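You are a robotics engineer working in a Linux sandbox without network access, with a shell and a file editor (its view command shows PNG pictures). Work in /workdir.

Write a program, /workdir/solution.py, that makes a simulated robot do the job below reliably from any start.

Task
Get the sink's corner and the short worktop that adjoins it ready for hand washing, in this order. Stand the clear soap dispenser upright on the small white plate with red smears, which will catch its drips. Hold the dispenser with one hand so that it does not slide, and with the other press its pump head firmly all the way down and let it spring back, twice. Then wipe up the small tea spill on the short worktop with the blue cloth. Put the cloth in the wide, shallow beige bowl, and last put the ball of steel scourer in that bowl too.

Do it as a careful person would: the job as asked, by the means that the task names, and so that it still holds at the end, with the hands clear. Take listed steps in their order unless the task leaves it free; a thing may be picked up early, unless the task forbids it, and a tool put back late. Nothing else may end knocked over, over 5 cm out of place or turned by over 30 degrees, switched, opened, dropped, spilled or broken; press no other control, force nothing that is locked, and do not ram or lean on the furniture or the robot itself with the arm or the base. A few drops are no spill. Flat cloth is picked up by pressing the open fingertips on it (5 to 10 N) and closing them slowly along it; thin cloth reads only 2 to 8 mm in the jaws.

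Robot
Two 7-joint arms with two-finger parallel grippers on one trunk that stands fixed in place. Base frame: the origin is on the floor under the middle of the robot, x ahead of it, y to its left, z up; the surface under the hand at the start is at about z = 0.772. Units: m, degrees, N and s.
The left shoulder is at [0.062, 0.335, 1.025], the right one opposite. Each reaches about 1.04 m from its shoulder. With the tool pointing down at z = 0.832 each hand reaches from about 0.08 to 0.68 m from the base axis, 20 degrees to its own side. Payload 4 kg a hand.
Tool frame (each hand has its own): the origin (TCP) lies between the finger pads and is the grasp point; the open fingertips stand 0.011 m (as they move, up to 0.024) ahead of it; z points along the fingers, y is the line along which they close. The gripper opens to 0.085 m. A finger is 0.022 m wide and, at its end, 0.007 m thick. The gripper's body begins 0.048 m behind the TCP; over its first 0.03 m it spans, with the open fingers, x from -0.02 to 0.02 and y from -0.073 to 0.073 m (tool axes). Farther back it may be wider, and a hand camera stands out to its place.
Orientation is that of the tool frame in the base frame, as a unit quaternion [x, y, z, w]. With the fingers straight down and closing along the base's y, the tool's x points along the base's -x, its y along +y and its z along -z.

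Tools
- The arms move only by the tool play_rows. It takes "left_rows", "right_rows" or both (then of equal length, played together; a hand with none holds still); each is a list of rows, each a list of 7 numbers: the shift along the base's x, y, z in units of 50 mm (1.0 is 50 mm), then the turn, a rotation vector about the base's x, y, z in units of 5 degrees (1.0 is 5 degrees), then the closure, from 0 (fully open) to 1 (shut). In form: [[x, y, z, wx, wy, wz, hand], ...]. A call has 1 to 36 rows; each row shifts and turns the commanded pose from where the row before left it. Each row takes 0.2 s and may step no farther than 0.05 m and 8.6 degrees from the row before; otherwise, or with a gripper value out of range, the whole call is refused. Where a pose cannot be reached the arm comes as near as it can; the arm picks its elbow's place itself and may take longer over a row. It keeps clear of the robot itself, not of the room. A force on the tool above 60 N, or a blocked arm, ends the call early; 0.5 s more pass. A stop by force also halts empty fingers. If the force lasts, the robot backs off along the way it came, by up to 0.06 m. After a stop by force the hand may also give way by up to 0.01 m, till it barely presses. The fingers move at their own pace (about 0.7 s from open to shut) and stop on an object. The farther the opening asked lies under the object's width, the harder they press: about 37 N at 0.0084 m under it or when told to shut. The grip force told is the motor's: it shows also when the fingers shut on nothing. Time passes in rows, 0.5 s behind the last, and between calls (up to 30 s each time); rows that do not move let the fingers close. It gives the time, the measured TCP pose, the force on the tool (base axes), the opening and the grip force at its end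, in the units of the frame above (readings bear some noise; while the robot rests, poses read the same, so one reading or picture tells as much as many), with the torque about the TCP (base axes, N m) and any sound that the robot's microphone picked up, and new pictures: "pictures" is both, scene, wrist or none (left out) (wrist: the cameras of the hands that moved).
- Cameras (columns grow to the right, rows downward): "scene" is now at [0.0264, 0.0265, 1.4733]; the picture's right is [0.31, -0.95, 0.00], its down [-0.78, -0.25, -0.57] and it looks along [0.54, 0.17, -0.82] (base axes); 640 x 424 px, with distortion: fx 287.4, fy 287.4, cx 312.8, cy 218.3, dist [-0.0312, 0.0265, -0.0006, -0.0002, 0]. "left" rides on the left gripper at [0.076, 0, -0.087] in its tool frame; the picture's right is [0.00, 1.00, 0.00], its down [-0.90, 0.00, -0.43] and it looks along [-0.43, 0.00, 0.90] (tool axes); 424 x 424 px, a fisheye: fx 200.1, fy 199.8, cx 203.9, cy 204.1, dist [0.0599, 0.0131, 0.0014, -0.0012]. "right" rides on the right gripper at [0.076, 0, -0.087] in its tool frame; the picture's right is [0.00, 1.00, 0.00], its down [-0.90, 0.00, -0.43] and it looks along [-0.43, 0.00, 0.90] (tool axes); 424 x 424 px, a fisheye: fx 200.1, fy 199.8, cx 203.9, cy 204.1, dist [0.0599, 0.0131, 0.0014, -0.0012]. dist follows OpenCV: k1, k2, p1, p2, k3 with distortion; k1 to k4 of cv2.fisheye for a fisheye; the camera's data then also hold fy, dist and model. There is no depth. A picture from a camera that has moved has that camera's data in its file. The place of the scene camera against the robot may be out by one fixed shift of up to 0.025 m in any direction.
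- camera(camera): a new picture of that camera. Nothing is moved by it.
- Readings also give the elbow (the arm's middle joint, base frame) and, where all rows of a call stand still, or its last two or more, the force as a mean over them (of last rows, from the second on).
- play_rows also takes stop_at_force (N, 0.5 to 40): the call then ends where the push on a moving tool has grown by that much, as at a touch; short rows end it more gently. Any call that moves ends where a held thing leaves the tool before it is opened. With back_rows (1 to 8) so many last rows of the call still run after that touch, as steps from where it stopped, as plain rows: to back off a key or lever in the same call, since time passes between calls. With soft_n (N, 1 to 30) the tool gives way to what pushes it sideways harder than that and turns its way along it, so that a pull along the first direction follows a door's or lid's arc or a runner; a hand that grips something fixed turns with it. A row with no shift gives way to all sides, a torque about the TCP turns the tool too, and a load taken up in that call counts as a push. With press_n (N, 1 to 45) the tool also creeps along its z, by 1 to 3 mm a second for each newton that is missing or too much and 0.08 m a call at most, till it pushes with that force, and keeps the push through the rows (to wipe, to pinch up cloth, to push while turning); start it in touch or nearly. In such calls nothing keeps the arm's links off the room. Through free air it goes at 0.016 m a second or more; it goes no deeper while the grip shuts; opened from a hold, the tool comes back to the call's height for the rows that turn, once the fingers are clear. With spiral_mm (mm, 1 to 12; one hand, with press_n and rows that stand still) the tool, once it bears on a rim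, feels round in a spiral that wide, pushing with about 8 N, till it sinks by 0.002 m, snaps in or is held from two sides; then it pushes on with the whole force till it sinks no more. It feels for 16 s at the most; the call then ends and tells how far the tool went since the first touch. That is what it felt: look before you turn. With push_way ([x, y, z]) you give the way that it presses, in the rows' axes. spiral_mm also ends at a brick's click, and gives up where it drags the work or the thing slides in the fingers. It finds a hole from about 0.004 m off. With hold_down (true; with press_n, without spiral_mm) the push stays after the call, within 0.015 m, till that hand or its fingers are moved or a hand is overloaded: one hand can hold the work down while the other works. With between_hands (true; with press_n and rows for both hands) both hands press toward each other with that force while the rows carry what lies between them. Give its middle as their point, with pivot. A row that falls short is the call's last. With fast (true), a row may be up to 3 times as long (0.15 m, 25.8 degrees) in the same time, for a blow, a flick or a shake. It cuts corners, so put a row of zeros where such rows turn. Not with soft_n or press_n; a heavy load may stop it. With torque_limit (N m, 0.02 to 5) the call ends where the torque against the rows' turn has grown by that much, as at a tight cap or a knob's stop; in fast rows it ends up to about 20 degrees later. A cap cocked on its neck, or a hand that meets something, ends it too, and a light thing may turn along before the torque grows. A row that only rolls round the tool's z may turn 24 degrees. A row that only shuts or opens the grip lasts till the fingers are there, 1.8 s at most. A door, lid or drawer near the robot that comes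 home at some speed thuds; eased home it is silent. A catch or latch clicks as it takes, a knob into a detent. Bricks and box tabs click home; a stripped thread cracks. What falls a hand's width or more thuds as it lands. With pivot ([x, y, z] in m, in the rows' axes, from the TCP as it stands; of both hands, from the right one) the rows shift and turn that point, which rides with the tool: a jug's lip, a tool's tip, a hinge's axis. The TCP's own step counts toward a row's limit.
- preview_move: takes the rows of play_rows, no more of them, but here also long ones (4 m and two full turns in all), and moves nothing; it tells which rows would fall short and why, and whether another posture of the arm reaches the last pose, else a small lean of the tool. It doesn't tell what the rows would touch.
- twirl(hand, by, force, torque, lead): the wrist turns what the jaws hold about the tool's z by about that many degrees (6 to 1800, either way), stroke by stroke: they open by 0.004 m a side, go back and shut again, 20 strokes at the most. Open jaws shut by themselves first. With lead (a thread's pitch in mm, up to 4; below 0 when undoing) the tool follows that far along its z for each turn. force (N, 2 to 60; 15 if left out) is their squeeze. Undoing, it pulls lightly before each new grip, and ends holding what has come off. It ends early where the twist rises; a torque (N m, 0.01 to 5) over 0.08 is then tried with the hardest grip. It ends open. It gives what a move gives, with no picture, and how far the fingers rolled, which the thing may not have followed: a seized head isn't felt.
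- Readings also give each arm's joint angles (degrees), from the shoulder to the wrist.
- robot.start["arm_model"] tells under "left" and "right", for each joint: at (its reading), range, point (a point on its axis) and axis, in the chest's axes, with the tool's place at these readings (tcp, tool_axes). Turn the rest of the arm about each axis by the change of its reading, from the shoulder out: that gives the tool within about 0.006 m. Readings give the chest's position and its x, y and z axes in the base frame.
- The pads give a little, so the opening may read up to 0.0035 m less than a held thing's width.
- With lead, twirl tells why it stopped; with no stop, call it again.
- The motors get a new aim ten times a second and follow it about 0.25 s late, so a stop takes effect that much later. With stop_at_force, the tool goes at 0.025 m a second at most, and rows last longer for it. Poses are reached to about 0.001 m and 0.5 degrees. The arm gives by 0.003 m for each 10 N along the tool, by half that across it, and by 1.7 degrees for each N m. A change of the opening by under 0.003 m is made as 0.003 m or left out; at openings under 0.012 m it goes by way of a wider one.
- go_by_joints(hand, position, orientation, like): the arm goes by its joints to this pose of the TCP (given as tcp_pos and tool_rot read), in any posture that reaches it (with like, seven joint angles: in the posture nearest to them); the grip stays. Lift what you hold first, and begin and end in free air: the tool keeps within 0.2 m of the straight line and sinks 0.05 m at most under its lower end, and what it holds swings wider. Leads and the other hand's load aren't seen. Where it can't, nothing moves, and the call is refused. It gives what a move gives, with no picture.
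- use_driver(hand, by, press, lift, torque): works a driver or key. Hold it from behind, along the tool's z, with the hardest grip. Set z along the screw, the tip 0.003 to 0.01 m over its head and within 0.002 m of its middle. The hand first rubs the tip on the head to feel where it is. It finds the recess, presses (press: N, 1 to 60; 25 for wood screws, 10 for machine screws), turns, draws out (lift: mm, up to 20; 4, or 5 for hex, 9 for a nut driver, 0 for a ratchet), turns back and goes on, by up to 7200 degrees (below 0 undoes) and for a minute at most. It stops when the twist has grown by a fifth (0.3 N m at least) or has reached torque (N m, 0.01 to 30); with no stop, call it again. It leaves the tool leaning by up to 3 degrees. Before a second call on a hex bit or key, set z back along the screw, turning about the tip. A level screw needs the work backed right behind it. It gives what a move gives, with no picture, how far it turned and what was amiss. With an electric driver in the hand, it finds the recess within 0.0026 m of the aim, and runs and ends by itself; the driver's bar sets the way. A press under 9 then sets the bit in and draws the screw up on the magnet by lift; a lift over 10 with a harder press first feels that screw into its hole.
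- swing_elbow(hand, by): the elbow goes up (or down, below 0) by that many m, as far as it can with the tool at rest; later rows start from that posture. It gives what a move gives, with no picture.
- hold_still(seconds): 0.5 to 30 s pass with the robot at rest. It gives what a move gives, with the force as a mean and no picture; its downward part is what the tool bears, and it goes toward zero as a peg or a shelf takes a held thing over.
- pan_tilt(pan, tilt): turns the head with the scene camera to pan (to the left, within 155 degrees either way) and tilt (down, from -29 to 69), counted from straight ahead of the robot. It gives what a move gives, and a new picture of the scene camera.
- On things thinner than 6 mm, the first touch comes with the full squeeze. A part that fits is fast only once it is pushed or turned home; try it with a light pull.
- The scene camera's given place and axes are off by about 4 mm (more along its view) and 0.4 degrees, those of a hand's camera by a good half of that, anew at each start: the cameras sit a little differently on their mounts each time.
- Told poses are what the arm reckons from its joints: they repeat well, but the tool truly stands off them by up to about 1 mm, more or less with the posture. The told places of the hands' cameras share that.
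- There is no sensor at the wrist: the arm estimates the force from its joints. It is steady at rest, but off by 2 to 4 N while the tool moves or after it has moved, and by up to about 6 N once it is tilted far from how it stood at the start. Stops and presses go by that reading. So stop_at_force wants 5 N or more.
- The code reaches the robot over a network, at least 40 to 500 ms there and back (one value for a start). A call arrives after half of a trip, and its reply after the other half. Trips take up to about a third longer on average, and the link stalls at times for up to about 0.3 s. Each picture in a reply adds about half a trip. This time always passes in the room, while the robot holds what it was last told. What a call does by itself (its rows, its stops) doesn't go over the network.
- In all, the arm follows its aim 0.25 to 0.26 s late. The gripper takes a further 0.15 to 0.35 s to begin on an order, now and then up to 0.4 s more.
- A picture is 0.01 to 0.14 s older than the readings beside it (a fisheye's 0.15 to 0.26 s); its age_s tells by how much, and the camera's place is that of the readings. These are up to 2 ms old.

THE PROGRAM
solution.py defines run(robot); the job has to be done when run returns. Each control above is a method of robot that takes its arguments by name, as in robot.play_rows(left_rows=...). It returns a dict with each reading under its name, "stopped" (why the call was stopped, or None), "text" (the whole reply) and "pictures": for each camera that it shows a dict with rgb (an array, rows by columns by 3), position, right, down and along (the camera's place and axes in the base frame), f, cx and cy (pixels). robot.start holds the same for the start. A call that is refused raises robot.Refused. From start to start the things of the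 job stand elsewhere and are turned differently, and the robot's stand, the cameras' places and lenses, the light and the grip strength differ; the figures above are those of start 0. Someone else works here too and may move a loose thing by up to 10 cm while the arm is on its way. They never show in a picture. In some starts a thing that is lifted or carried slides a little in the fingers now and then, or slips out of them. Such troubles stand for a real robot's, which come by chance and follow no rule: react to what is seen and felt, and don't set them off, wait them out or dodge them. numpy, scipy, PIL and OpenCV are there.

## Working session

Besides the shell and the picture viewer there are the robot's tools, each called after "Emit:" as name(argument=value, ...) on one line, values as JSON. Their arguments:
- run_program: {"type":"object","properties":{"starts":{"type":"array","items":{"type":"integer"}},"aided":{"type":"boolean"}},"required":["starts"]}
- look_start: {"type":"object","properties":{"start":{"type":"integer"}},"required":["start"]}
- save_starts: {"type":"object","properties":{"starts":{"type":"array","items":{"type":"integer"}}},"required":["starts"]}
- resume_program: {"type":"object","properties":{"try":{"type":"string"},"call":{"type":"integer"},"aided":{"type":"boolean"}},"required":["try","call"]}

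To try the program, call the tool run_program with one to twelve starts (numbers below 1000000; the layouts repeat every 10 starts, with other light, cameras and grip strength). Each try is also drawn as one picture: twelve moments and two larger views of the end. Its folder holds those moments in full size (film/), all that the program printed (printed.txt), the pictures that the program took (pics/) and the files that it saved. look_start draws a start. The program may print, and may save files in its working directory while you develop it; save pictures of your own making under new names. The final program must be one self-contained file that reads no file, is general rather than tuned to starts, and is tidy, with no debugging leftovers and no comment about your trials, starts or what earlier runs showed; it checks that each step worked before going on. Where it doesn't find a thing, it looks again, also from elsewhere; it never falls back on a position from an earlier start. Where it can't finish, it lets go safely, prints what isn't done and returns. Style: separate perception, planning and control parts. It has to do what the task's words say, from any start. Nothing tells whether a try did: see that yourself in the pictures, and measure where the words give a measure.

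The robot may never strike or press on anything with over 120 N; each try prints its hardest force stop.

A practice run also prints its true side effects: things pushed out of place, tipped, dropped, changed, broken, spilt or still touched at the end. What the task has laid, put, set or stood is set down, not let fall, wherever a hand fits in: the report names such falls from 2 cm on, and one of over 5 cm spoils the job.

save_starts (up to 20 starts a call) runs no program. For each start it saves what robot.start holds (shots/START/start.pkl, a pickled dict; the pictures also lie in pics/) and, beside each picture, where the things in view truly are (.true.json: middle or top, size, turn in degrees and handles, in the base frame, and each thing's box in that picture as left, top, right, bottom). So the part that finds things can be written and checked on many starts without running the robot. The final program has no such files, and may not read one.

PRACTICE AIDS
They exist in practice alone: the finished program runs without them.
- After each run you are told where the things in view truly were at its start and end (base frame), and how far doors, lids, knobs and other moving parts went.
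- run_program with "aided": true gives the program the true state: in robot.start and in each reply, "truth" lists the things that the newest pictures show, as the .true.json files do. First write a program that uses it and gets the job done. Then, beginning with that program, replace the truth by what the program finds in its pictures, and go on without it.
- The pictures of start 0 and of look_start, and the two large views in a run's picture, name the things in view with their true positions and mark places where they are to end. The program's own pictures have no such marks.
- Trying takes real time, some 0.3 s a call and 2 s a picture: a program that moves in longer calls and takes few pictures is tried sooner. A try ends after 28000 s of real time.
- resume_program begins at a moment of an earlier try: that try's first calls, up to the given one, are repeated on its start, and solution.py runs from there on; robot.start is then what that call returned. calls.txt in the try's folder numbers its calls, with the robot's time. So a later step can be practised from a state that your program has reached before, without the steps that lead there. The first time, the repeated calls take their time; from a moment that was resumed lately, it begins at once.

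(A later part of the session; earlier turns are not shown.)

View /workdir/view/d.png

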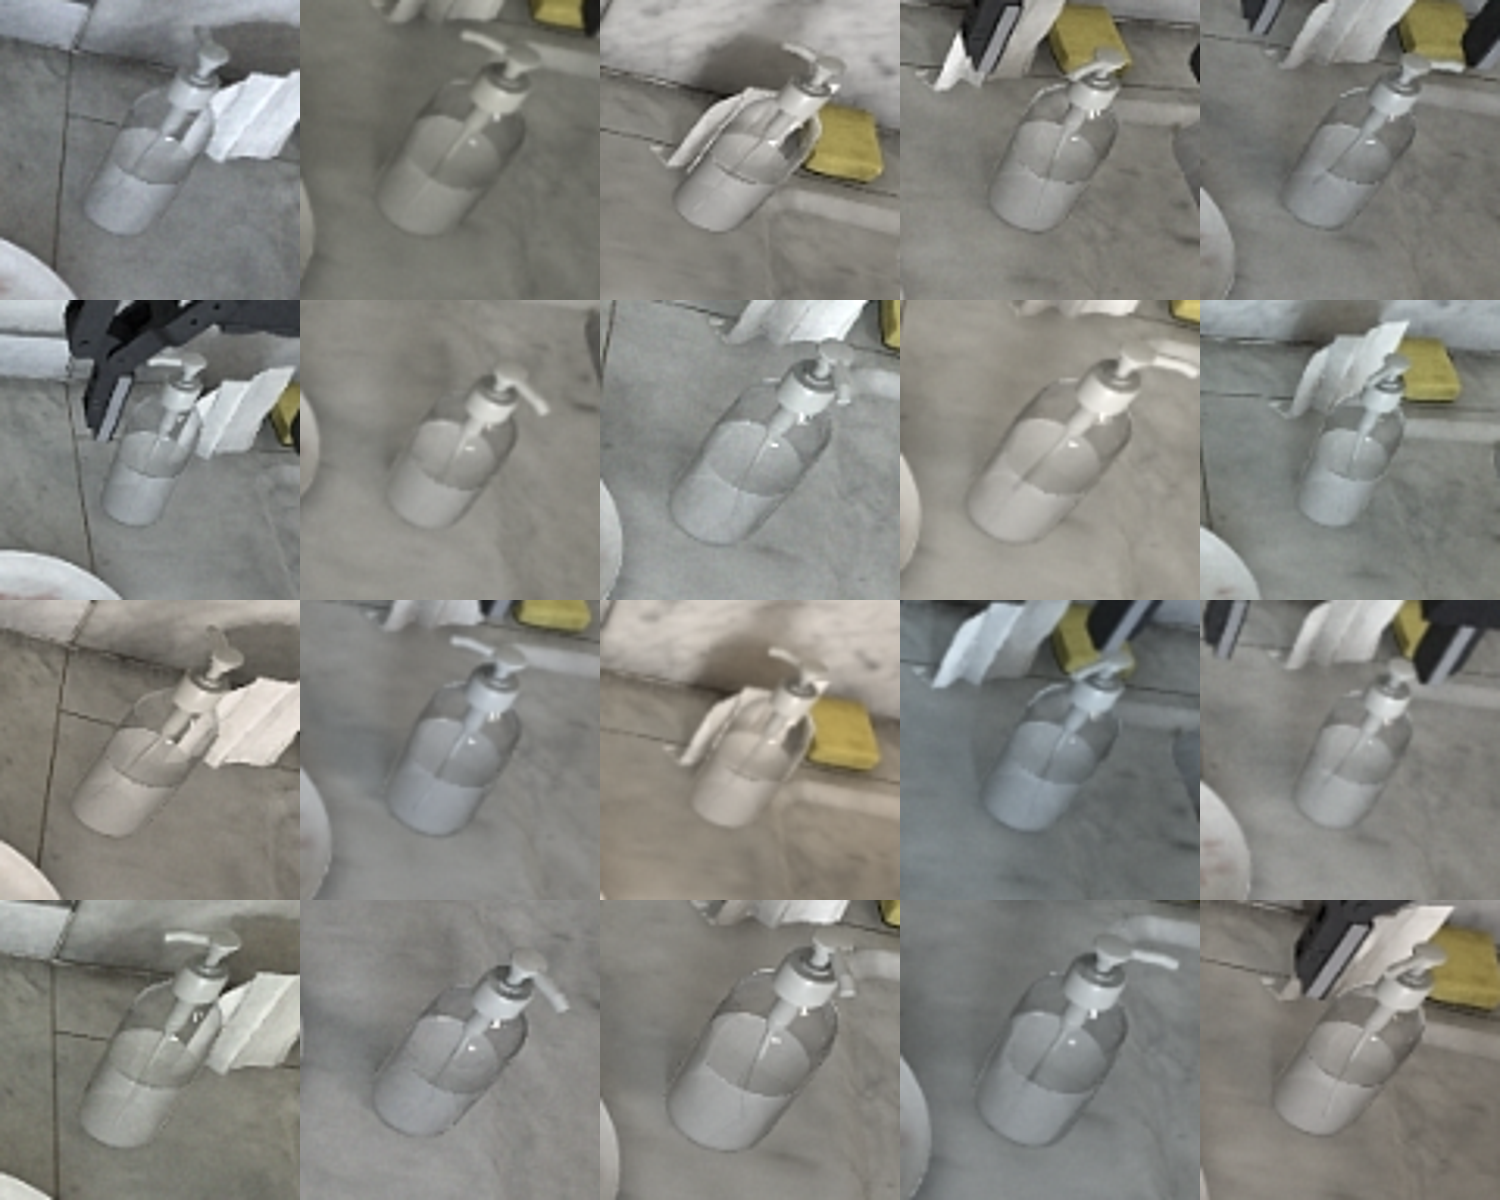

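View /workdir/view/d2.png

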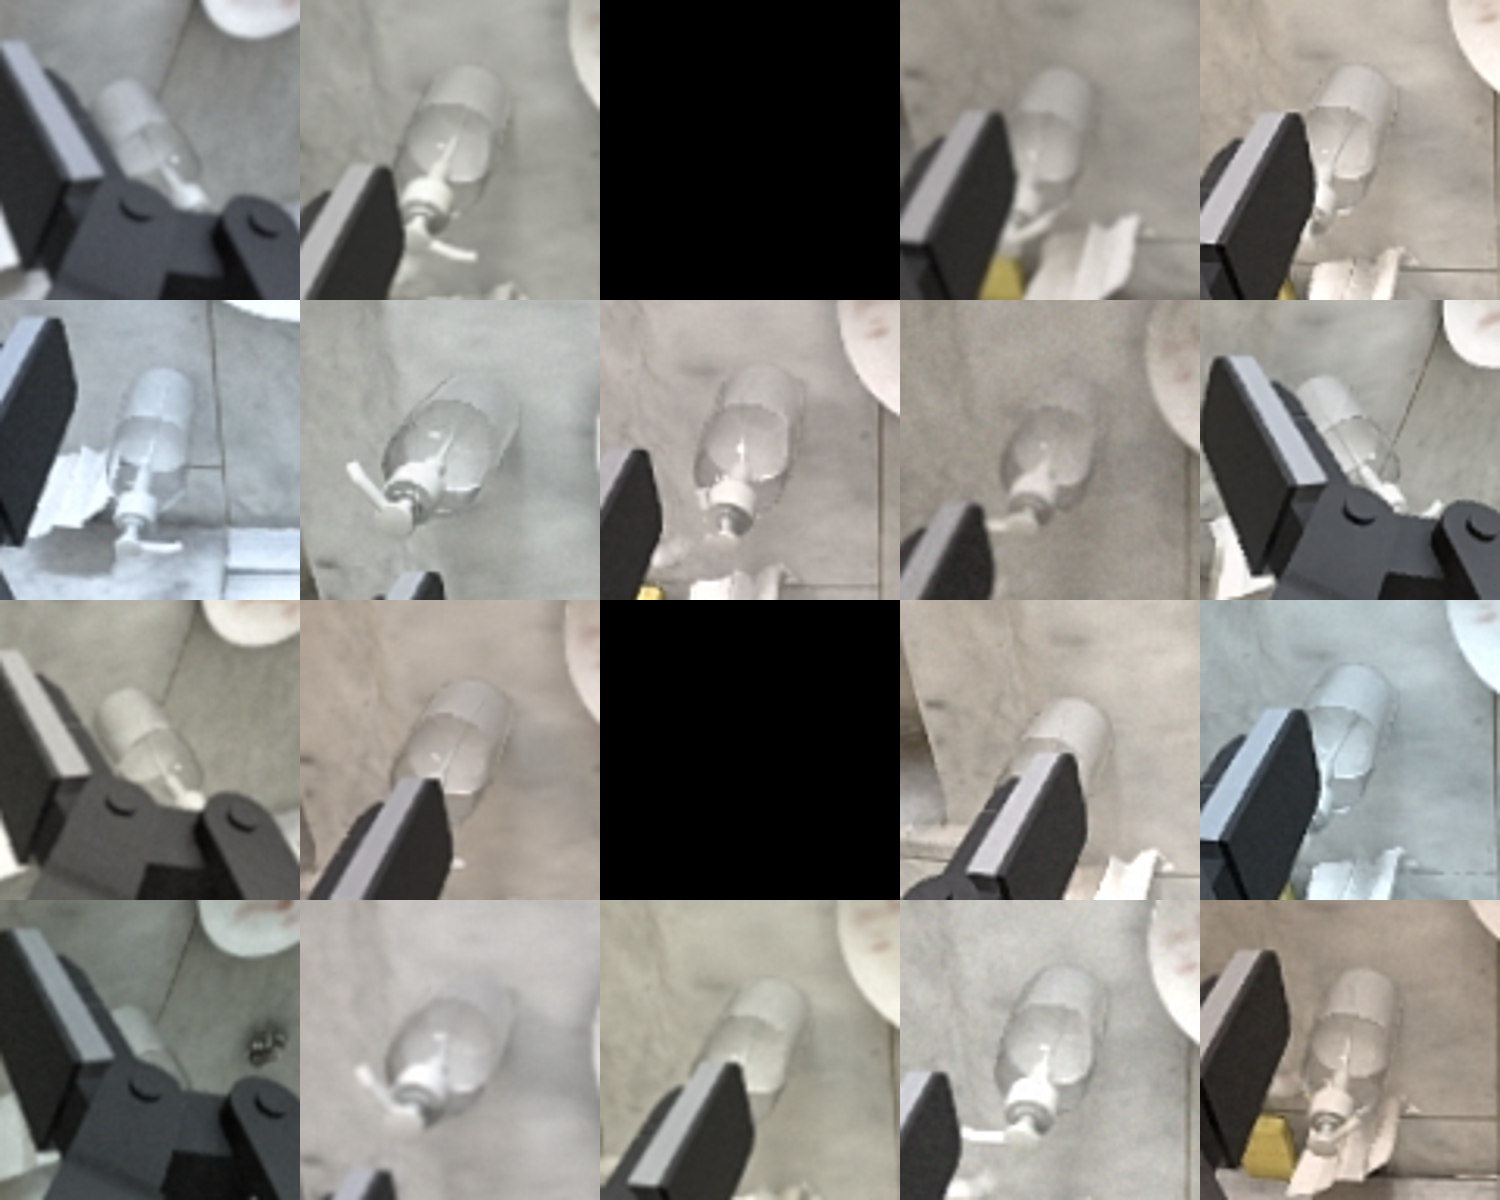

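View /workdir/view/c.png

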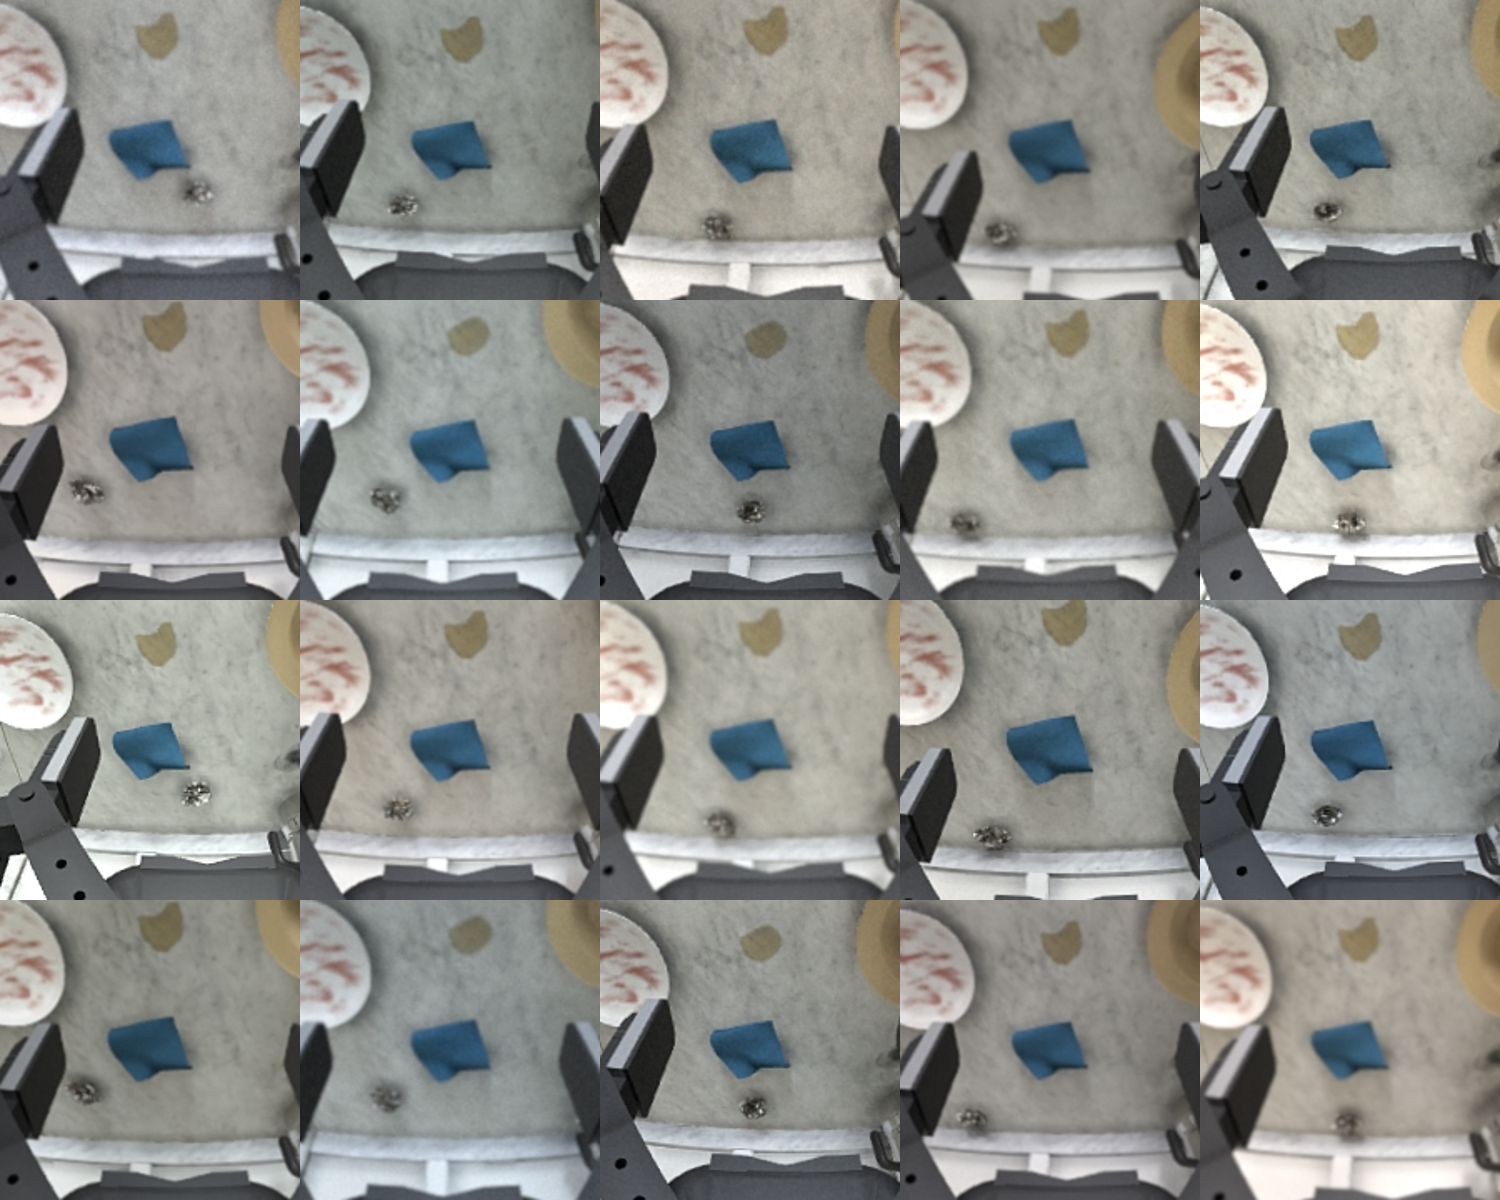

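```bash
cd /workdir; mkdir -p dev; cat > dev/lib0.py <<'E'
import math, pickle
import numpy as np, cv2
from scipy.spatial.transform import Rotation as Rot, Slerp

def unit(v):
    v=np.asarray(v,float); return v/np.linalg.norm(v)
def tool_frame(z,x):
    z=unit(z); x=np.asarray(x,float); x=unit(x-z*(x@z)); return np.column_stack([x,np.cross(z,x),z])
def side_frame(heading,pitch):
    h,p=math.radians(heading),math.radians(pitch)
    z=np.array([math.cos(h)*math.cos(p),math.sin(h)*math.cos(p),-math.sin(p)])
    x=np.array([math.cos(h)*math.sin(p),math.sin(h)*math.sin(p),math.cos(p)])
    return tool_frame(z,x)
def down_frame(yaw,lean=0):
    return Rot.from_euler('z',yaw,degrees=True).as_matrix()@Rot.from_euler('y',-lean,degrees=True).as_matrix()@np.diag([-1.,1,-1])
class Ctl:
    def __init__(s,robot):
        s.r=robot; s.last=robot.start; s.grip={'left':0.,'right':0.}; s.n=0; s.truth={}; s.upd(robot.start)
    def upd(s,rep,tag=None):
        if 'left_tcp_pos' in rep: s.last=rep
        for t in rep.get('truth',[]) or []: s.truth[t['name']]=t
        if rep.get('pictures'):
            s.n+=1
            pickle.dump(dict(rep,alltruth=s.truth),open(f'rep_{s.n:03d}.pkl','wb'))
        if rep.get('stopped'): print('STOPPED',rep['stopped'])
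        return rep
    def pos(s,h): return np.array(s.last[h+'_tcp_pos'],float)
    def rot(s,h): return Rot.from_quat(s.last[h+'_tool_rot']).as_matrix()
    def show(s,h,tag=''):
        l=s.last
        print(tag,'t',l['t'],h,l[h+'_tcp_pos'],'F',l[h+'_contact_force'],'T',l[h+'_wrist_torque'],'w',l[h+'_width'],'ff',l[h+'_finger_force'],'q',l[h+'_joint angles'],'elb',l[h+'_elbow'])
    def rows(s,h,p,R=None,grip=None,step=0.04,turn=7.5):
        if grip is not None: s.grip[h]=grip
        d=np.asarray(p,float)-s.pos(h)
        w=np.zeros(3) if R is None else np.degrees(Rot.from_matrix(R@s.rot(h).T).as_rotvec())
        n=max(1,math.ceil(np.linalg.norm(d)/step),math.ceil(np.linalg.norm(w)/turn))
        return [list(map(float,[*(d/n/0.05),*(w/n/5),s.grip[h]]))]*n
    def move(s,h,p,R=None,grip=None,step=0.04,turn=7.5,pictures='none',**kw):
        rows=s.rows(h,p,R,grip,step,turn)
        while rows:
            part,rows=rows[:36],rows[36:]
            rep=s.upd(s.r.play_rows(**{h+'_rows':part},pictures=pictures if not rows else 'none',**kw))
            if rep['stopped']: break
        return rep
    def setgrip(s,h,g,n=1,**kw):
        s.grip[h]=g
        return s.upd(s.r.play_rows(**{h+'_rows':[[0,0,0,0,0,0,g]]*n},**kw))
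    def joints(s,h,p,R,like=None):
        kw={} if like is None else {'like':list(map(float,like))}
        return s.upd(s.r.go_by_joints(hand=h,position=list(map(float,p)),orientation=list(map(float,Rot.from_matrix(R).as_quat())),**kw))
    def cam(s,c): return s.upd(s.r.camera(camera=c))
    def head(s,pan,tilt): return s.upd(s.r.pan_tilt(pan=pan,tilt=tilt))
E
cat > dev/e1.py <<'E'
def run(robot):
    c=Ctl(robot)
    print(robot.start.keys())
    r=c.head(-35,35); print(r['text'])
    c.head(0,10); c.head(50,30)
    c.head(-10,48)
    d=np.array(c.truth['clear soap dispenser']['centre'])
    R=side_frame(70,10)
    p=d-0.16*R[:,2]+[0,0,0.1]
    r=c.joints('right',p,R); print(r['text'])
    r=c.cam('right'); print(r['text']); print(r.keys())
    c.cam('scene')
    r=c.move('right',d-0.10*R[:,2],R,pictures='both'); print(r['text'])
    r=c.move('right',d-0.05*R[:,2],R,pictures='wrist'); c.show('right')
    r=c.move('right',d,R,pictures='both'); c.show('right')
    r=c.setgrip('right',1.0,pictures='both'); print(r['text'])
    r=c.move('right',d+[0,0,0.035],R,pictures='both'); c.show('right')
    print(robot.hold_still(seconds=1)['text'])
    pl=np.array(c.truth['side plate']['centre'])
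    R2=side_frame(80,10)
    r=c.move('right',[pl[0],pl[1],d[2]+0.035],R2,pictures='both'); c.show('right')
    r=c.move('right',[pl[0],pl[1],d[2]-0.005],R2,pictures='both',stop_at_force=6); print(r['text'])
    print(c.truth)
    r=c.setgrip('right',0.0,pictures='both'); print(r['text'])
    print(c.truth)
E
cat dev/lib0.py dev/e1.py > solution.py
```

```text
(no output)
```

Emit:
run_program(starts=[0], aided=true)

```text
start 0: the program ran to its end; ended at 45 s after 16 calls; force stops 0; side effects: plate was pushed out of place; picture: runs/002_start0/film.png
truly, at the start (base frame, m): clear soap dispenser middle [0.627, -0.197, 0.972], turned 77.0 degrees; side plate middle [0.447, -0.08, 0.91], turned -90.0 degrees; soap pump middle [0.634, -0.195, 1.056], slid to -0.0 (shut 0.0, open 0.009); blue scouring cloth middle [0.594, 0.129, 0.912], its own corners [[0.539, 0.162, 0.901], [0.561, 0.072, 0.901], [0.639, 0.106, 0.931], [0.639, 0.192, 0.901]], 94% lying open; pasta bowl middle [0.37, 0.408, 0.922], turned -170.0 degrees; steel scourer middle [0.697, 0.202, 0.912], turned -26.0 degrees; cold tap middle [0.705, -0.764, 1.154], turned to 0.0 degrees (shut 0.0, open 90.0)
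truly, at the end (base frame, m): clear soap dispenser middle [0.447, -0.076, 0.972], turned 88.0 degrees; side plate middle [0.329, -0.019, 0.91], turned -79.0 degrees; soap pump middle [0.454, -0.072, 1.056], slid to -0.0 (shut 0.0, open 0.009); blue scouring cloth middle [0.594, 0.129, 0.912], its own corners [[0.539, 0.162, 0.901], [0.561, 0.072, 0.901], [0.639, 0.106, 0.931], [0.639, 0.192, 0.901]], 94% lying open; pasta bowl middle [0.37, 0.408, 0.922], turned -170.0 degrees; steel scourer middle [0.697, 0.202, 0.912], turned -26.0 degrees; creased paper towel middle [0.729, -0.287, 0.932], its own corners [[0.725, -0.225, 0.9], [0.762, -0.316, 0.9], [0.781, -0.339, 0.961], [0.711, -0.247, 0.973]], 29% lying open
truly, parts that move: soap pump slides from 0 (shut) to 9 (open) mm: -0 at the start, -0 to -0 on the way, -0 at the end; cold tap turns from 0 (shut) to 90 (open) degrees: 0 at the start, 0 to 0 on the way, 0 at the end; swivel spout turns from 0 (shut) to 80 (open) degrees: 0 at the start, 0 to 0 on the way, 0 at the end; hot tap turns from 0 (shut) to 90 (open) degrees: 0 at the start, 0 to 0 on the way, 0 at the end
 position: [-0.0002, 0.0, 1.0248]
chest axes: [[1.0, 0.0, 0.0], [0.0, 1.0, 0.0], [0.0, 0.0, 1.0]]
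head pan, tilt: [-10.1, 48.1]
{'clear soap dispenser': {'name': 'clear soap dispenser', 'centre': [0.447, -0.076, 0.972], 'size': [0.064, 0.064, 0.143], 'yaw': 88.0, 'tilt': 0, 'foot_top_z': [0.9, 1.043]}, 'side plate': {'name': 'side plate', 'centre': [0.329, -0.019, 0.91], 'size': [0.2, 0.197, 0.02], 'yaw': -79.0, 'tilt': 0, 'foot_top_z': [0.9, 0.92]}, 'soap pump': {'name': 'soap pump', 'centre': [0.454, -0.072, 1.056], 'handles': [[0.447, -0.076, 1.062]], 'moves': 'slides', 'axis': [0.0, 0.0, -1.0], 'now': -0.0, 'shut_open': [0.0, 0.009]}, 'blue scouring cloth': {'name': 'blue scouring cloth', 'centre': [0.594, 0.129, 0.912], 'corners': [[0.639, 0.106, 0.931], [0.639, 0.192, 0.901], [0.539, 0.162, 0.901], [0.564, 0.066, 0.912]], 'top_z': 0.931, 'own_corners': [[0.539, 0.162, 0.901], [0.561, 0.072, 0.901], [0.639, 0.106, 0.931], [0.639, 0.192, 0.901]], 'lies_open': 0.94}, 'pasta bowl': {'name': 'pasta bowl', 'centre': [0.37, 0.408, 0.922], 'size': [0.23, 0.226, 0.045], 'yaw': -170.0, 'tilt': 0, 'foot_top_z': [0.9, 0.945]}, 'steel scourer': {'name': 'steel scourer', 'centre': [0.697, 0.202, 0.912], 'size': [0.062, 0.05, 0.025], 'yaw': -26.0, 'tilt': 0, 'foot_top_z': [0.9, 0.925]}, 'cold tap': {'name': 'cold tap', 'centre': [0.705, -0.764, 1.154], 'handles': [[0.705, -0.764, 1.154]], 'moves': 'turns', 'axis': [-1.0, 0.0, 0.0], 'pivot': [0.717, -0.764, 1.154], 'now': 0.0, 'shut_open': [0.0, 90.0]}, 'swivel spout': {'name': 'swivel spout', 'centre': [0.684, -0.665, 1.269], 'handles': [[0.711, -0.674, 1.265]], 'moves': 'turns', 'axis': [0.0, 0.0, 1.0], 'pivot': [0.77, -0.693, 1.264], 'now': 0.0, 'shut_open': [0.0, 80.0]}, 'hot tap': {'name': 'hot tap', 'centre': [0.705, -0.623, 1.15], 'handles': [[0.705, -0.623, 1.15]], 'moves': 'turns', 'axis': [-1.0, 0.0, 0.0], 'pivot': [0.717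, -0.623, 1.15], 'now': 0.0, 'shut_open': [0.0, 90.0]}, 'creased paper towel': {'name': 'creased paper towel', 'centre': [0.729, -0.287, 0.932], 'corners': [[0.781, -0.339, 0.961], [0.725, -0.225, 0.9], [0.702, -0.241, 0.928], [0.76, -0.341, 0.981]], 'top_z': 0.991, 'own_corners': [[0.725, -0.225, 0.9], [0.762, -0.316, 0.9], [0.781, -0.339, 0.961], [0.711, -0.247, 0.973]], 'lies_open': 0.29}, 'yellow sponge': {'name': 'yellow sponge', 'centre': [0.782, -0.388, 0.911], 'corners': [[0.822, -0.416, 0.92], [0.822, -0.361, 0.92], [0.74, -0.361, 0.919], [0.739, -0.416, 0.919]], 'top_z': 0.922}}
```

```bash
cd /workdir; ls -R runs/002_start0 | head -70; cat runs/002_start0/calls.txt | cut -c1-250; cut -c1-400 runs/002_start0/printed.txt
```

```text
runs/002_start0:
calls.txt
film
film.png
pics
printed.txt
rep_001.pkl
rep_002.pkl
rep_003.pkl
rep_004.pkl
rep_005.pkl
rep_006.pkl
rep_007.pkl
rep_008.pkl
rep_009.pkl
rep_010.pkl
rep_011.pkl
rep_012.pkl
rep_013.pkl
rep_014.pkl
rep_015.pkl
solution.py

runs/002_start0/film:
00_0s.png
01_2s.png
02_6s.png
03_9s.png
04_23s.png
05_24s.png
06_30s.png
07_33s.png
08_35s.png
09_40s.png
10_44s.png
11_45s.png

runs/002_start0/pics:
000_left.json
000_left.png
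000_right.json
000_right.png
000_scene.json
000_scene.png
001_scene.json
001_scene.png
002_scene.json
002_scene.png
003_scene.json
003_scene.png
004_scene.json
004_scene.png
007_right.json
007_right.png
008_scene.json
008_scene.png
009_right.json
009_right.png
009_scene.json
009_scene.png
010_right.json
010_right.png
011_right.json
011_right.png
011_scene.json
011_scene.png
012_right.json
012_right.png
012_scene.json
012_scene.png
1 1.9 s pan_tilt
2 3.9 s pan_tilt
3 6.2 s pan_tilt
4 8.6 s pan_tilt
5 23.2 s go_by_joints
6 23.7 s camera
7 24.4 s camera
8 26.5 s play_rows
9 28.3 s play_rows
10 29.9 s play_rows
11 32.6 s play_rows
12 35.3 s play_rows
13 37.7 s hold_still
14 40.0 s play_rows
15 41.8 s play_rows
16 44.0 s play_rows
dict_keys(['stopped', 'text', 't', 'left_tcp_pos', 'left_tool_rot', 'left_contact_force', 'left_wrist_torque', 'left_width', 'left_finger_force', 'left_joint angles', 'left_elbow', 'right_tcp_pos', 'right_tool_rot', 'right_contact_force', 'right_wrist_torque', 'right_width', 'right_finger_force', 'right_joint angles', 'right_elbow', 'chest position', 'chest axes', 'head pan, tilt', 'truth', 'pictu
t: 1.9
left_tcp_pos: [0.3212, 0.1953, 1.2233]
left_tool_rot: [0.0, 1.0, -0.001, 0.0]
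left_contact_force: [-0.1, 0.1, -0.1]
left_wrist_torque: [-0.01, -0.02, 0.0]
left_width: 0.0851
left_finger_force: 0.0
left_joint angles: [24.0, -1.1, -2.9, 75.0, -0.1, 106.0, 153.1]
left_elbow: [0.055, 0.3381, 1.445]
right_tcp_pos: [0.3441, -0.5345, 1.2227]
right_tool_rot: [0.0, 1.0, 0.0, 0.0]
right_contact_force: [-0.1, 0.3, -0.2]
right_wrist_torque: [-0.04, -0.07, 0.02]
right_width: 0.0851
right_finger_force: 0.1
right_joint angles: [-9.1, 6.6, 32.6, 67.7, -3.8, 106.7, -139.6]
right_elbow: [0.11, -0.3441, 1.442]
chest position: [-0.0002, 0.0, 1.0248]
chest axes: [[1.0, 0.0, 0.0], [0.0, 1.0, 0.0], [0.0, 0.0, 1.0]]
head pan, tilt: [-35.0, 35.1]
t: 23.2
left_tcp_pos: [0.3212, 0.1952, 1.2233]
left_tool_rot: [0.0, 1.0, -0.001, 0.0]
left_contact_force: [-1.3, 1.3, 1.3]
left_wrist_torque: [-0.36, -0.28, -0.09]
left_width: 0.0851
left_finger_force: 0.2
left_joint angles: [24.0, -1.1, -2.9, 75.0, -0.1, 106.0, 153.1]
left_elbow: [0.055, 0.3381, 1.445]
right_tcp_pos: [0.5735, -0.3451, 1.0994]
right_tool_rot: [0.629, 0.44, 0.524, -0.368]
right_contact_force: [-2.4, -1.8, 0.9]
right_wrist_torque: [-0.15, 0.32, -0.23]
right_width: 0.0851
right_finger_force: 0.0
right_joint angles: [-54.7, 43.1, -30.7, 89.4, -58.6, 80.7, 124.4]
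right_elbow: [0.2202, -0.5661, 1.3338]
chest position: [-0.0002, 0.0, 1.0248]
chest axes: [[1.0, 0.0, 0.0], [0.0, 1.0, 0.0], [0.0, 0.0, 1.0]]
head pan, tilt: [-10.1, 48.1]
taken
dict_keys(['stopped', 'text', 'taken', 'truth', 'pictures'])
t: 26.5
left_tcp_pos: [0.3212, 0.1952, 1.2233]
left_tool_rot: [0.0, 1.0, -0.001, 0.0]
left_contact_force: [-1.4, 1.6, 1.7]
left_wrist_torque: [-0.37, -0.32, -0.03]
left_width: 0.0851
left_finger_force: 0.0
left_joint angles: [24.0, -1.1, -2.9, 75.0, -0.1, 106.0, 153.1]
left_elbow: [0.055, 0.3381, 1.445]
right_tcp_pos: [0.5932, -0.2891, 0.9894]
right_tool_rot: [0.627, 0.438, 0.527, -0.37]
right_contact_force: [-2.6, -1.7, 0.7]
right_wrist_torque: [0.1, 0.17, -0.44]
right_width: 0.0851
right_finger_force: 0.0
right_joint angles: [-48.8, 53.9, -31.0, 96.1, -61.3, 68.1, 138.6]
right_elbow: [0.2781, -0.5881, 1.2751]
right joints allow a turn about the tool's z of: [320.0, -130.0]
chest position: [-0.0002, 0.0, 1.0248]
chest axes: [[1.0, 0.0001, 0.0], [-0.0001, 1.0, 0.0], [0.0, 0.0, 1.0]]
head pan, tilt: [-10.1, 48.1]
 t 28.3 right [0.6097, -0.2435, 0.9805] F [-2.2, -1.8, 1.4] T [-0.05, 0.25, -0.3] w 0.0851 ff 0.1 q [-44.4, 55.3, -32.9, 97.2, -64.9, 62.6, 141.2] elb [0.3008, -0.575, 1.2671]
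 t 29.9 right [0.6268, -0.1968, 0.9721] F [-2.4, -2.6, 1.2] T [-0.02, 0.02, -0.42] w 0.0851 ff 0.1 q [-39.5, 56.4, -34.7, 97.7, -69.0, 56.8, 142.5] elb [0.3252, -0.557, 1.261]
t: 32.6
left_tcp_pos: [0.3212, 0.1952, 1.2233]
left_tool_rot: [0.0, 1.0, -0.001, 0.0]
left_contact_force: [-1.1, 1.9, 2.6]
left_mean force: [-1.13, 1.88, 2.53]
left_wrist_torque: [-0.39, -0.23, 0.1]
left_width: 0.0851
left_finger_force: 0.0
left_joint angles: [24.0, -1.1, -2.9, 75.0, -0.1, 106.0, 153.1]
left_elbow: [0.055, 0.3381, 1.445]
right_tcp_pos: [0.6268, -0.1973, 0.9726]
right_tool_rot: [0.63, 0.438, 0.525, -0.367]
right_contact_force: [-2.3, -2.3, 1.2]
right_mean force: [-2.25, -2.31, 1.26]
right_wrist_torque: [-0.05, 0.08, -0.42]
right_width: 0.0636
right_finger_force: 36.5
right_joint angles: [-39.6, 56.3, -34.7, 97.7, -69.0, 56.8, 142.5]
right_elbow: [0.324, -0.5569, 1.261]
right joints allow a turn about the tool's z of: [320.0, -140.0]
chest position: [-0.0002, 0.0, 1.0248]
chest axes: [[1.0, 0.0, 0.0], [0.0, 1.0, 0.0], [0.0, 0.0, 1.0]]
head pan, tilt: [-10.1, 48.1]
 t 35.3 right [0.6273, -0.1966, 1.0064] F [-2.1, -2.4, -1.1] T [0.21, 0.22, -0.24] w 0.0636 ff 36.5 q [-39.3, 52.4, -34.4, 97.0, -69.2, 59.1, 138.8] elb [0.3118, -0.545, 1.284]
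t: 37.7
left_tcp_pos: [0.3212, 0.1952, 1.2233]
left_tool_rot: [0.0, 1.0, -0.001, 0.0]
left_contact_force: [-0.3, 0.7, 2.3]
left_mean force: [-0.3, 0.68, 2.24]
left_wrist_torque: [-0.08, -0.13, 0.08]
left_width: 0.0851
left_finger_force: 0.0
left_joint angles: [24.0, -1.1, -2.9, 75.0, -0.1, 106.0, 153.1]
left_elbow: [0.055, 0.3381, 1.445]
right_tcp_pos: [0.6273, -0.1966, 1.0064]
right_tool_rot: [0.626, 0.44, 0.527, -0.369]
right_contact_force: [-2.1, -2.2, -0.6]
right_mean force: [-2.17, -2.27, -0.76]
right_wrist_torque: [0.21, 0.2, -0.24]
right_width: 0.0636
right_finger_force: 36.6
right_joint angles: [-39.3, 52.4, -34.4, 97.0, -69.2, 59.1, 138.8]
right_elbow: [0.3118, -0.545, 1.284]
chest position: [-0.0002, 0.0, 1.0248]
chest axes: [[1.0, 0.0, 0.0], [0.0, 1.0, 0.0], [0.0, 0.0, 1.0]]
head pan, tilt: [-10.1, 48.1]
 t 40.0 right [0.4474, -0.0806, 1.0072] F [-1.3, -2.0, -0.4] T [0.2, 0.1, -0.29] w 0.0636 ff 36.1 q [-38.8, 45.8, -42.8, 126.2, -81.3, 51.3, 160.5] elb [0.2881, -0.523, 1.3211]
STOPPED stopped in row 1 (right hand): the force on the tool changed by as much as was asked; the commanded pose now lies on the row's line, as far along as the tool got
t: 41.8
left_tcp_pos: [0.3212, 0.1952, 1.2233]
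left_tool_rot: [0.0, 1.0, -0.001, 0.0]
left_contact_force: [-1.1, 1.7, 1.5]
left_wrist_torque: [-0.23, -0.09, -0.08]
left_width: 0.0851
left_finger_force: 0.0
left_joint angles: [24.0, -1.1, -2.9, 75.0, -0.1, 106.0, 153.1]
left_elbow: [0.055, 0.3381, 1.445]
right_tcp_pos: [0.4471, -0.081, 1.0066]
right_tool_rot: [0.588, 0.491, 0.491, -0.415]
right_contact_force: [-3.2, -1.2, 1.2]
right_wrist_torque: [0.29, 0.1, -0.36]
right_width: 0.0636
right_finger_force: 36.4
right_joint angles: [-38.8, 46.1, -42.7, 126.2, -81.5, 51.4, 161.0]
right_elbow: [0.2889, -0.5229, 1.3201]
right joints allow a turn about the tool's z of: [330.0, -160.0]
chest position: [-0.0002, 0.0, 1.0248]
chest axes: [[1.0, 0.0, 0.0], [0.0, 1.0, 0.0], [0.0, 0.0, 1.0]]
head pan, tilt: [-10.1, 48.1]
stopped in row 1 (right hand): the force on the tool changed by as much as was asked; the commanded pose now lies on the row's line, as far along as the tool got
{'clear soap dispenser': {'name': 'clear soap dispenser', 'centre': [0.448, -0.075, 0.972], 'size': [0.064, 0.064, 0.143], 'yaw': 88.0, 'tilt': 1, 'foot_top_z': [0.9, 1.044]}, 'side plate': {'name': 'side plate', 'centre': [0.329, -0.019, 0.91], 'size': [0.2, 0.197, 0.02], 'yaw': -79.0, 'tilt': 0, 'foot_top_z': [0.9, 0.92]}, 'soap pump': {'name': 'soap pump', 'centre': [0.455, -0.072, 1.057], 'han
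t: 44.0
left_tcp_pos: [0.3212, 0.1952, 1.2233]
left_tool_rot: [0.0, 1.0, -0.001, 0.0]
left_contact_force: [-1.2, 1.8, 1.3]
left_mean force: [-1.24, 1.72, 1.45]
left_wrist_torque: [-0.25, -0.1, -0.1]
left_width: 0.0851
left_finger_force: 0.0
left_joint angles: [24.0, -1.1, -2.9, 75.0, -0.1, 106.0, 153.1]
left_elbow: [0.055, 0.3381, 1.445]
right_tcp_pos: [0.4471, -0.0811, 1.0066]
right_tool_rot: [0.587, 0.491, 0.492, -0.415]
right_contact_force: [-2.8, -1.0, 0.7]
right_mean force: [-2.79, -0.93, 0.71]
right_wrist_torque: [0.31, 0.1, -0.36]
right_width: 0.0851
right_finger_force: 0.1
right_joint angles: [-38.8, 46.1, -42.7, 126.3, -81.5, 51.4, 161.1]
right_elbow: [0.2889, -0.524, 1.3198]
right joints allow a turn about the tool's z of: [330.0, -160.0]
chest position: [-0.0002, 0.0, 1.0248]
chest axes: [[1.0, 0.0, 0.0], [0.0, 1.0, 0.0], [0.0, 0.0, 1.0]]
head pan, tilt: [-10.1, 48.1]
{'clear soap dispenser': {'name': 'clear soap dispenser', 'centre': [0.447, -0.076, 0.972], 'size': [0.064, 0.064, 0.143], 'yaw': 88.0, 'tilt': 0, 'foot_top_z': [0.9, 1.043]}, 'side plate': {'name': 'side plate', 'centre': [0.329, -0.019, 0.91], 'size': [0.2, 0.197, 0.02], 'yaw': -79.0, 'tilt': 0, 'foot_top_z': [0.9, 0.92]}, 'soap pump': {'name': 'soap pump', 'centre': [0.454, -0.072, 1.056], 'han
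```

View /workdir/runs/002_start0/film.png

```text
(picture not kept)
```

```bash
cd /workdir; cat > tools/reps.py <<'E'
import pickle,sys,glob
for f in sorted(glob.glob(sys.argv[1]+'/rep_*.pkl')):
    r=pickle.load(open(f,'rb'))
    th={t['name']:t for t in r.get('truth',[])}
    print(f[-7:-4],r.get('t'),list(r['pictures']),r.get('right_tcp_pos'),r.get('right_width'),[(th[n]['centre'],th[n].get('tilt'),th[n].get('yaw')) for n in sys.argv[2:] if n in th])
E
python3 tools/reps.py runs/002_start0 "clear soap dispenser" "side plate"
cat > tools/sheet.py <<'E'
import pickle,sys,glob
from PIL import Image,ImageDraw
run,cam,out=sys.argv[1:4]; sel=[int(a) for a in sys.argv[4:]]
ims=[]
for f in sorted(glob.glob(run+'/rep_*.pkl')):
    k=int(f[-7:-4])
    if sel and k not in sel: continue
    r=pickle.load(open(f,'rb'))
    if cam in r['pictures']:
        im=Image.fromarray(r['pictures'][cam]['rgb']); ImageDraw.Draw(im).text((4,4),str(k),fill=(255,255,0)); ims.append(im)
w,h=ims[0].size; n=min(len(ims),2 if w>500 else 3)
S=Image.new('RGB',(w*n,h*((len(ims)+n-1)//n)))
for i,im in enumerate(ims): S.paste(im,((i%n)*w,(i//n)*h))
S.save(out)
E
python3 tools/sheet.py runs/002_start0 right view/a.png; python3 tools/sheet.py runs/002_start0 scene view/b.png 2 3 4 5
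```

```text
001 0.0 ['scene', 'right', 'left'] [0.344, -0.5346, 1.2227] 0.0851 [([0.627, -0.197, 0.972], 0, 77.0), ([0.447, -0.08, 0.91], 0, -90.0)]
002 1.9 ['scene'] [0.3441, -0.5345, 1.2227] 0.0851 [([0.627, -0.197, 0.972], 0, 77.0), ([0.447, -0.08, 0.91], 0, -90.0)]
003 3.9 ['scene'] [0.3441, -0.5345, 1.2227] 0.0851 [([0.627, -0.197, 0.972], 0, 77.0), ([0.447, -0.08, 0.91], 0, -90.0)]
004 6.2 ['scene'] [0.3441, -0.5345, 1.2227] 0.0851 [([0.627, -0.197, 0.972], 0, 77.0), ([0.447, -0.08, 0.91], 0, -90.0)]
005 8.6 ['scene'] [0.3441, -0.5345, 1.2227] 0.0851 [([0.627, -0.197, 0.972], 0, 77.0), ([0.447, -0.08, 0.91], 0, -90.0)]
006 None ['right'] None None [([0.627, -0.197, 0.972], 0, 77.0), ([0.447, -0.08, 0.91], 0, -90.0)]
007 None ['scene'] None None [([0.627, -0.197, 0.972], 0, 77.0), ([0.447, -0.08, 0.91], 0, -90.0)]
008 26.5 ['scene', 'right'] [0.5932, -0.2891, 0.9894] 0.0851 [([0.627, -0.197, 0.972], 0, 77.0), ([0.447, -0.08, 0.91], 0, -90.0)]
009 28.3 ['right'] [0.6097, -0.2435, 0.9805] 0.0851 [([0.627, -0.197, 0.972], 0, 77.0), ([0.447, -0.08, 0.91], 0, -90.0)]
010 29.9 ['scene', 'right'] [0.6268, -0.1968, 0.9721] 0.0851 [([0.627, -0.197, 0.972], 0, 77.0), ([0.447, -0.08, 0.91], 0, -90.0)]
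011 32.6 ['scene', 'right'] [0.6268, -0.1973, 0.9726] 0.0636 [([0.627, -0.197, 0.972], 0, 77.0), ([0.447, -0.08, 0.91], 0, -90.0)]
012 35.3 ['scene', 'right'] [0.6273, -0.1966, 1.0064] 0.0636 [([0.629, -0.192, 0.972], 0, 78.0), ([0.447, -0.08, 0.91], 0, -90.0)]
013 40.0 ['scene', 'right'] [0.4474, -0.0806, 1.0072] 0.0636 [([0.448, -0.075, 0.973], 1, 88.0), ([0.33, -0.019, 0.91], 0, -79.0)]
014 41.8 ['scene', 'right'] [0.4471, -0.081, 1.0066] 0.0636 [([0.448, -0.075, 0.972], 1, 88.0), ([0.329, -0.019, 0.91], 0, -79.0)]
015 44.0 ['scene', 'right'] [0.4471, -0.0811, 1.0066] 0.0851 [([0.447, -0.076, 0.972], 0, 88.0), ([0.329, -0.019, 0.91], 0, -79.0)]
```

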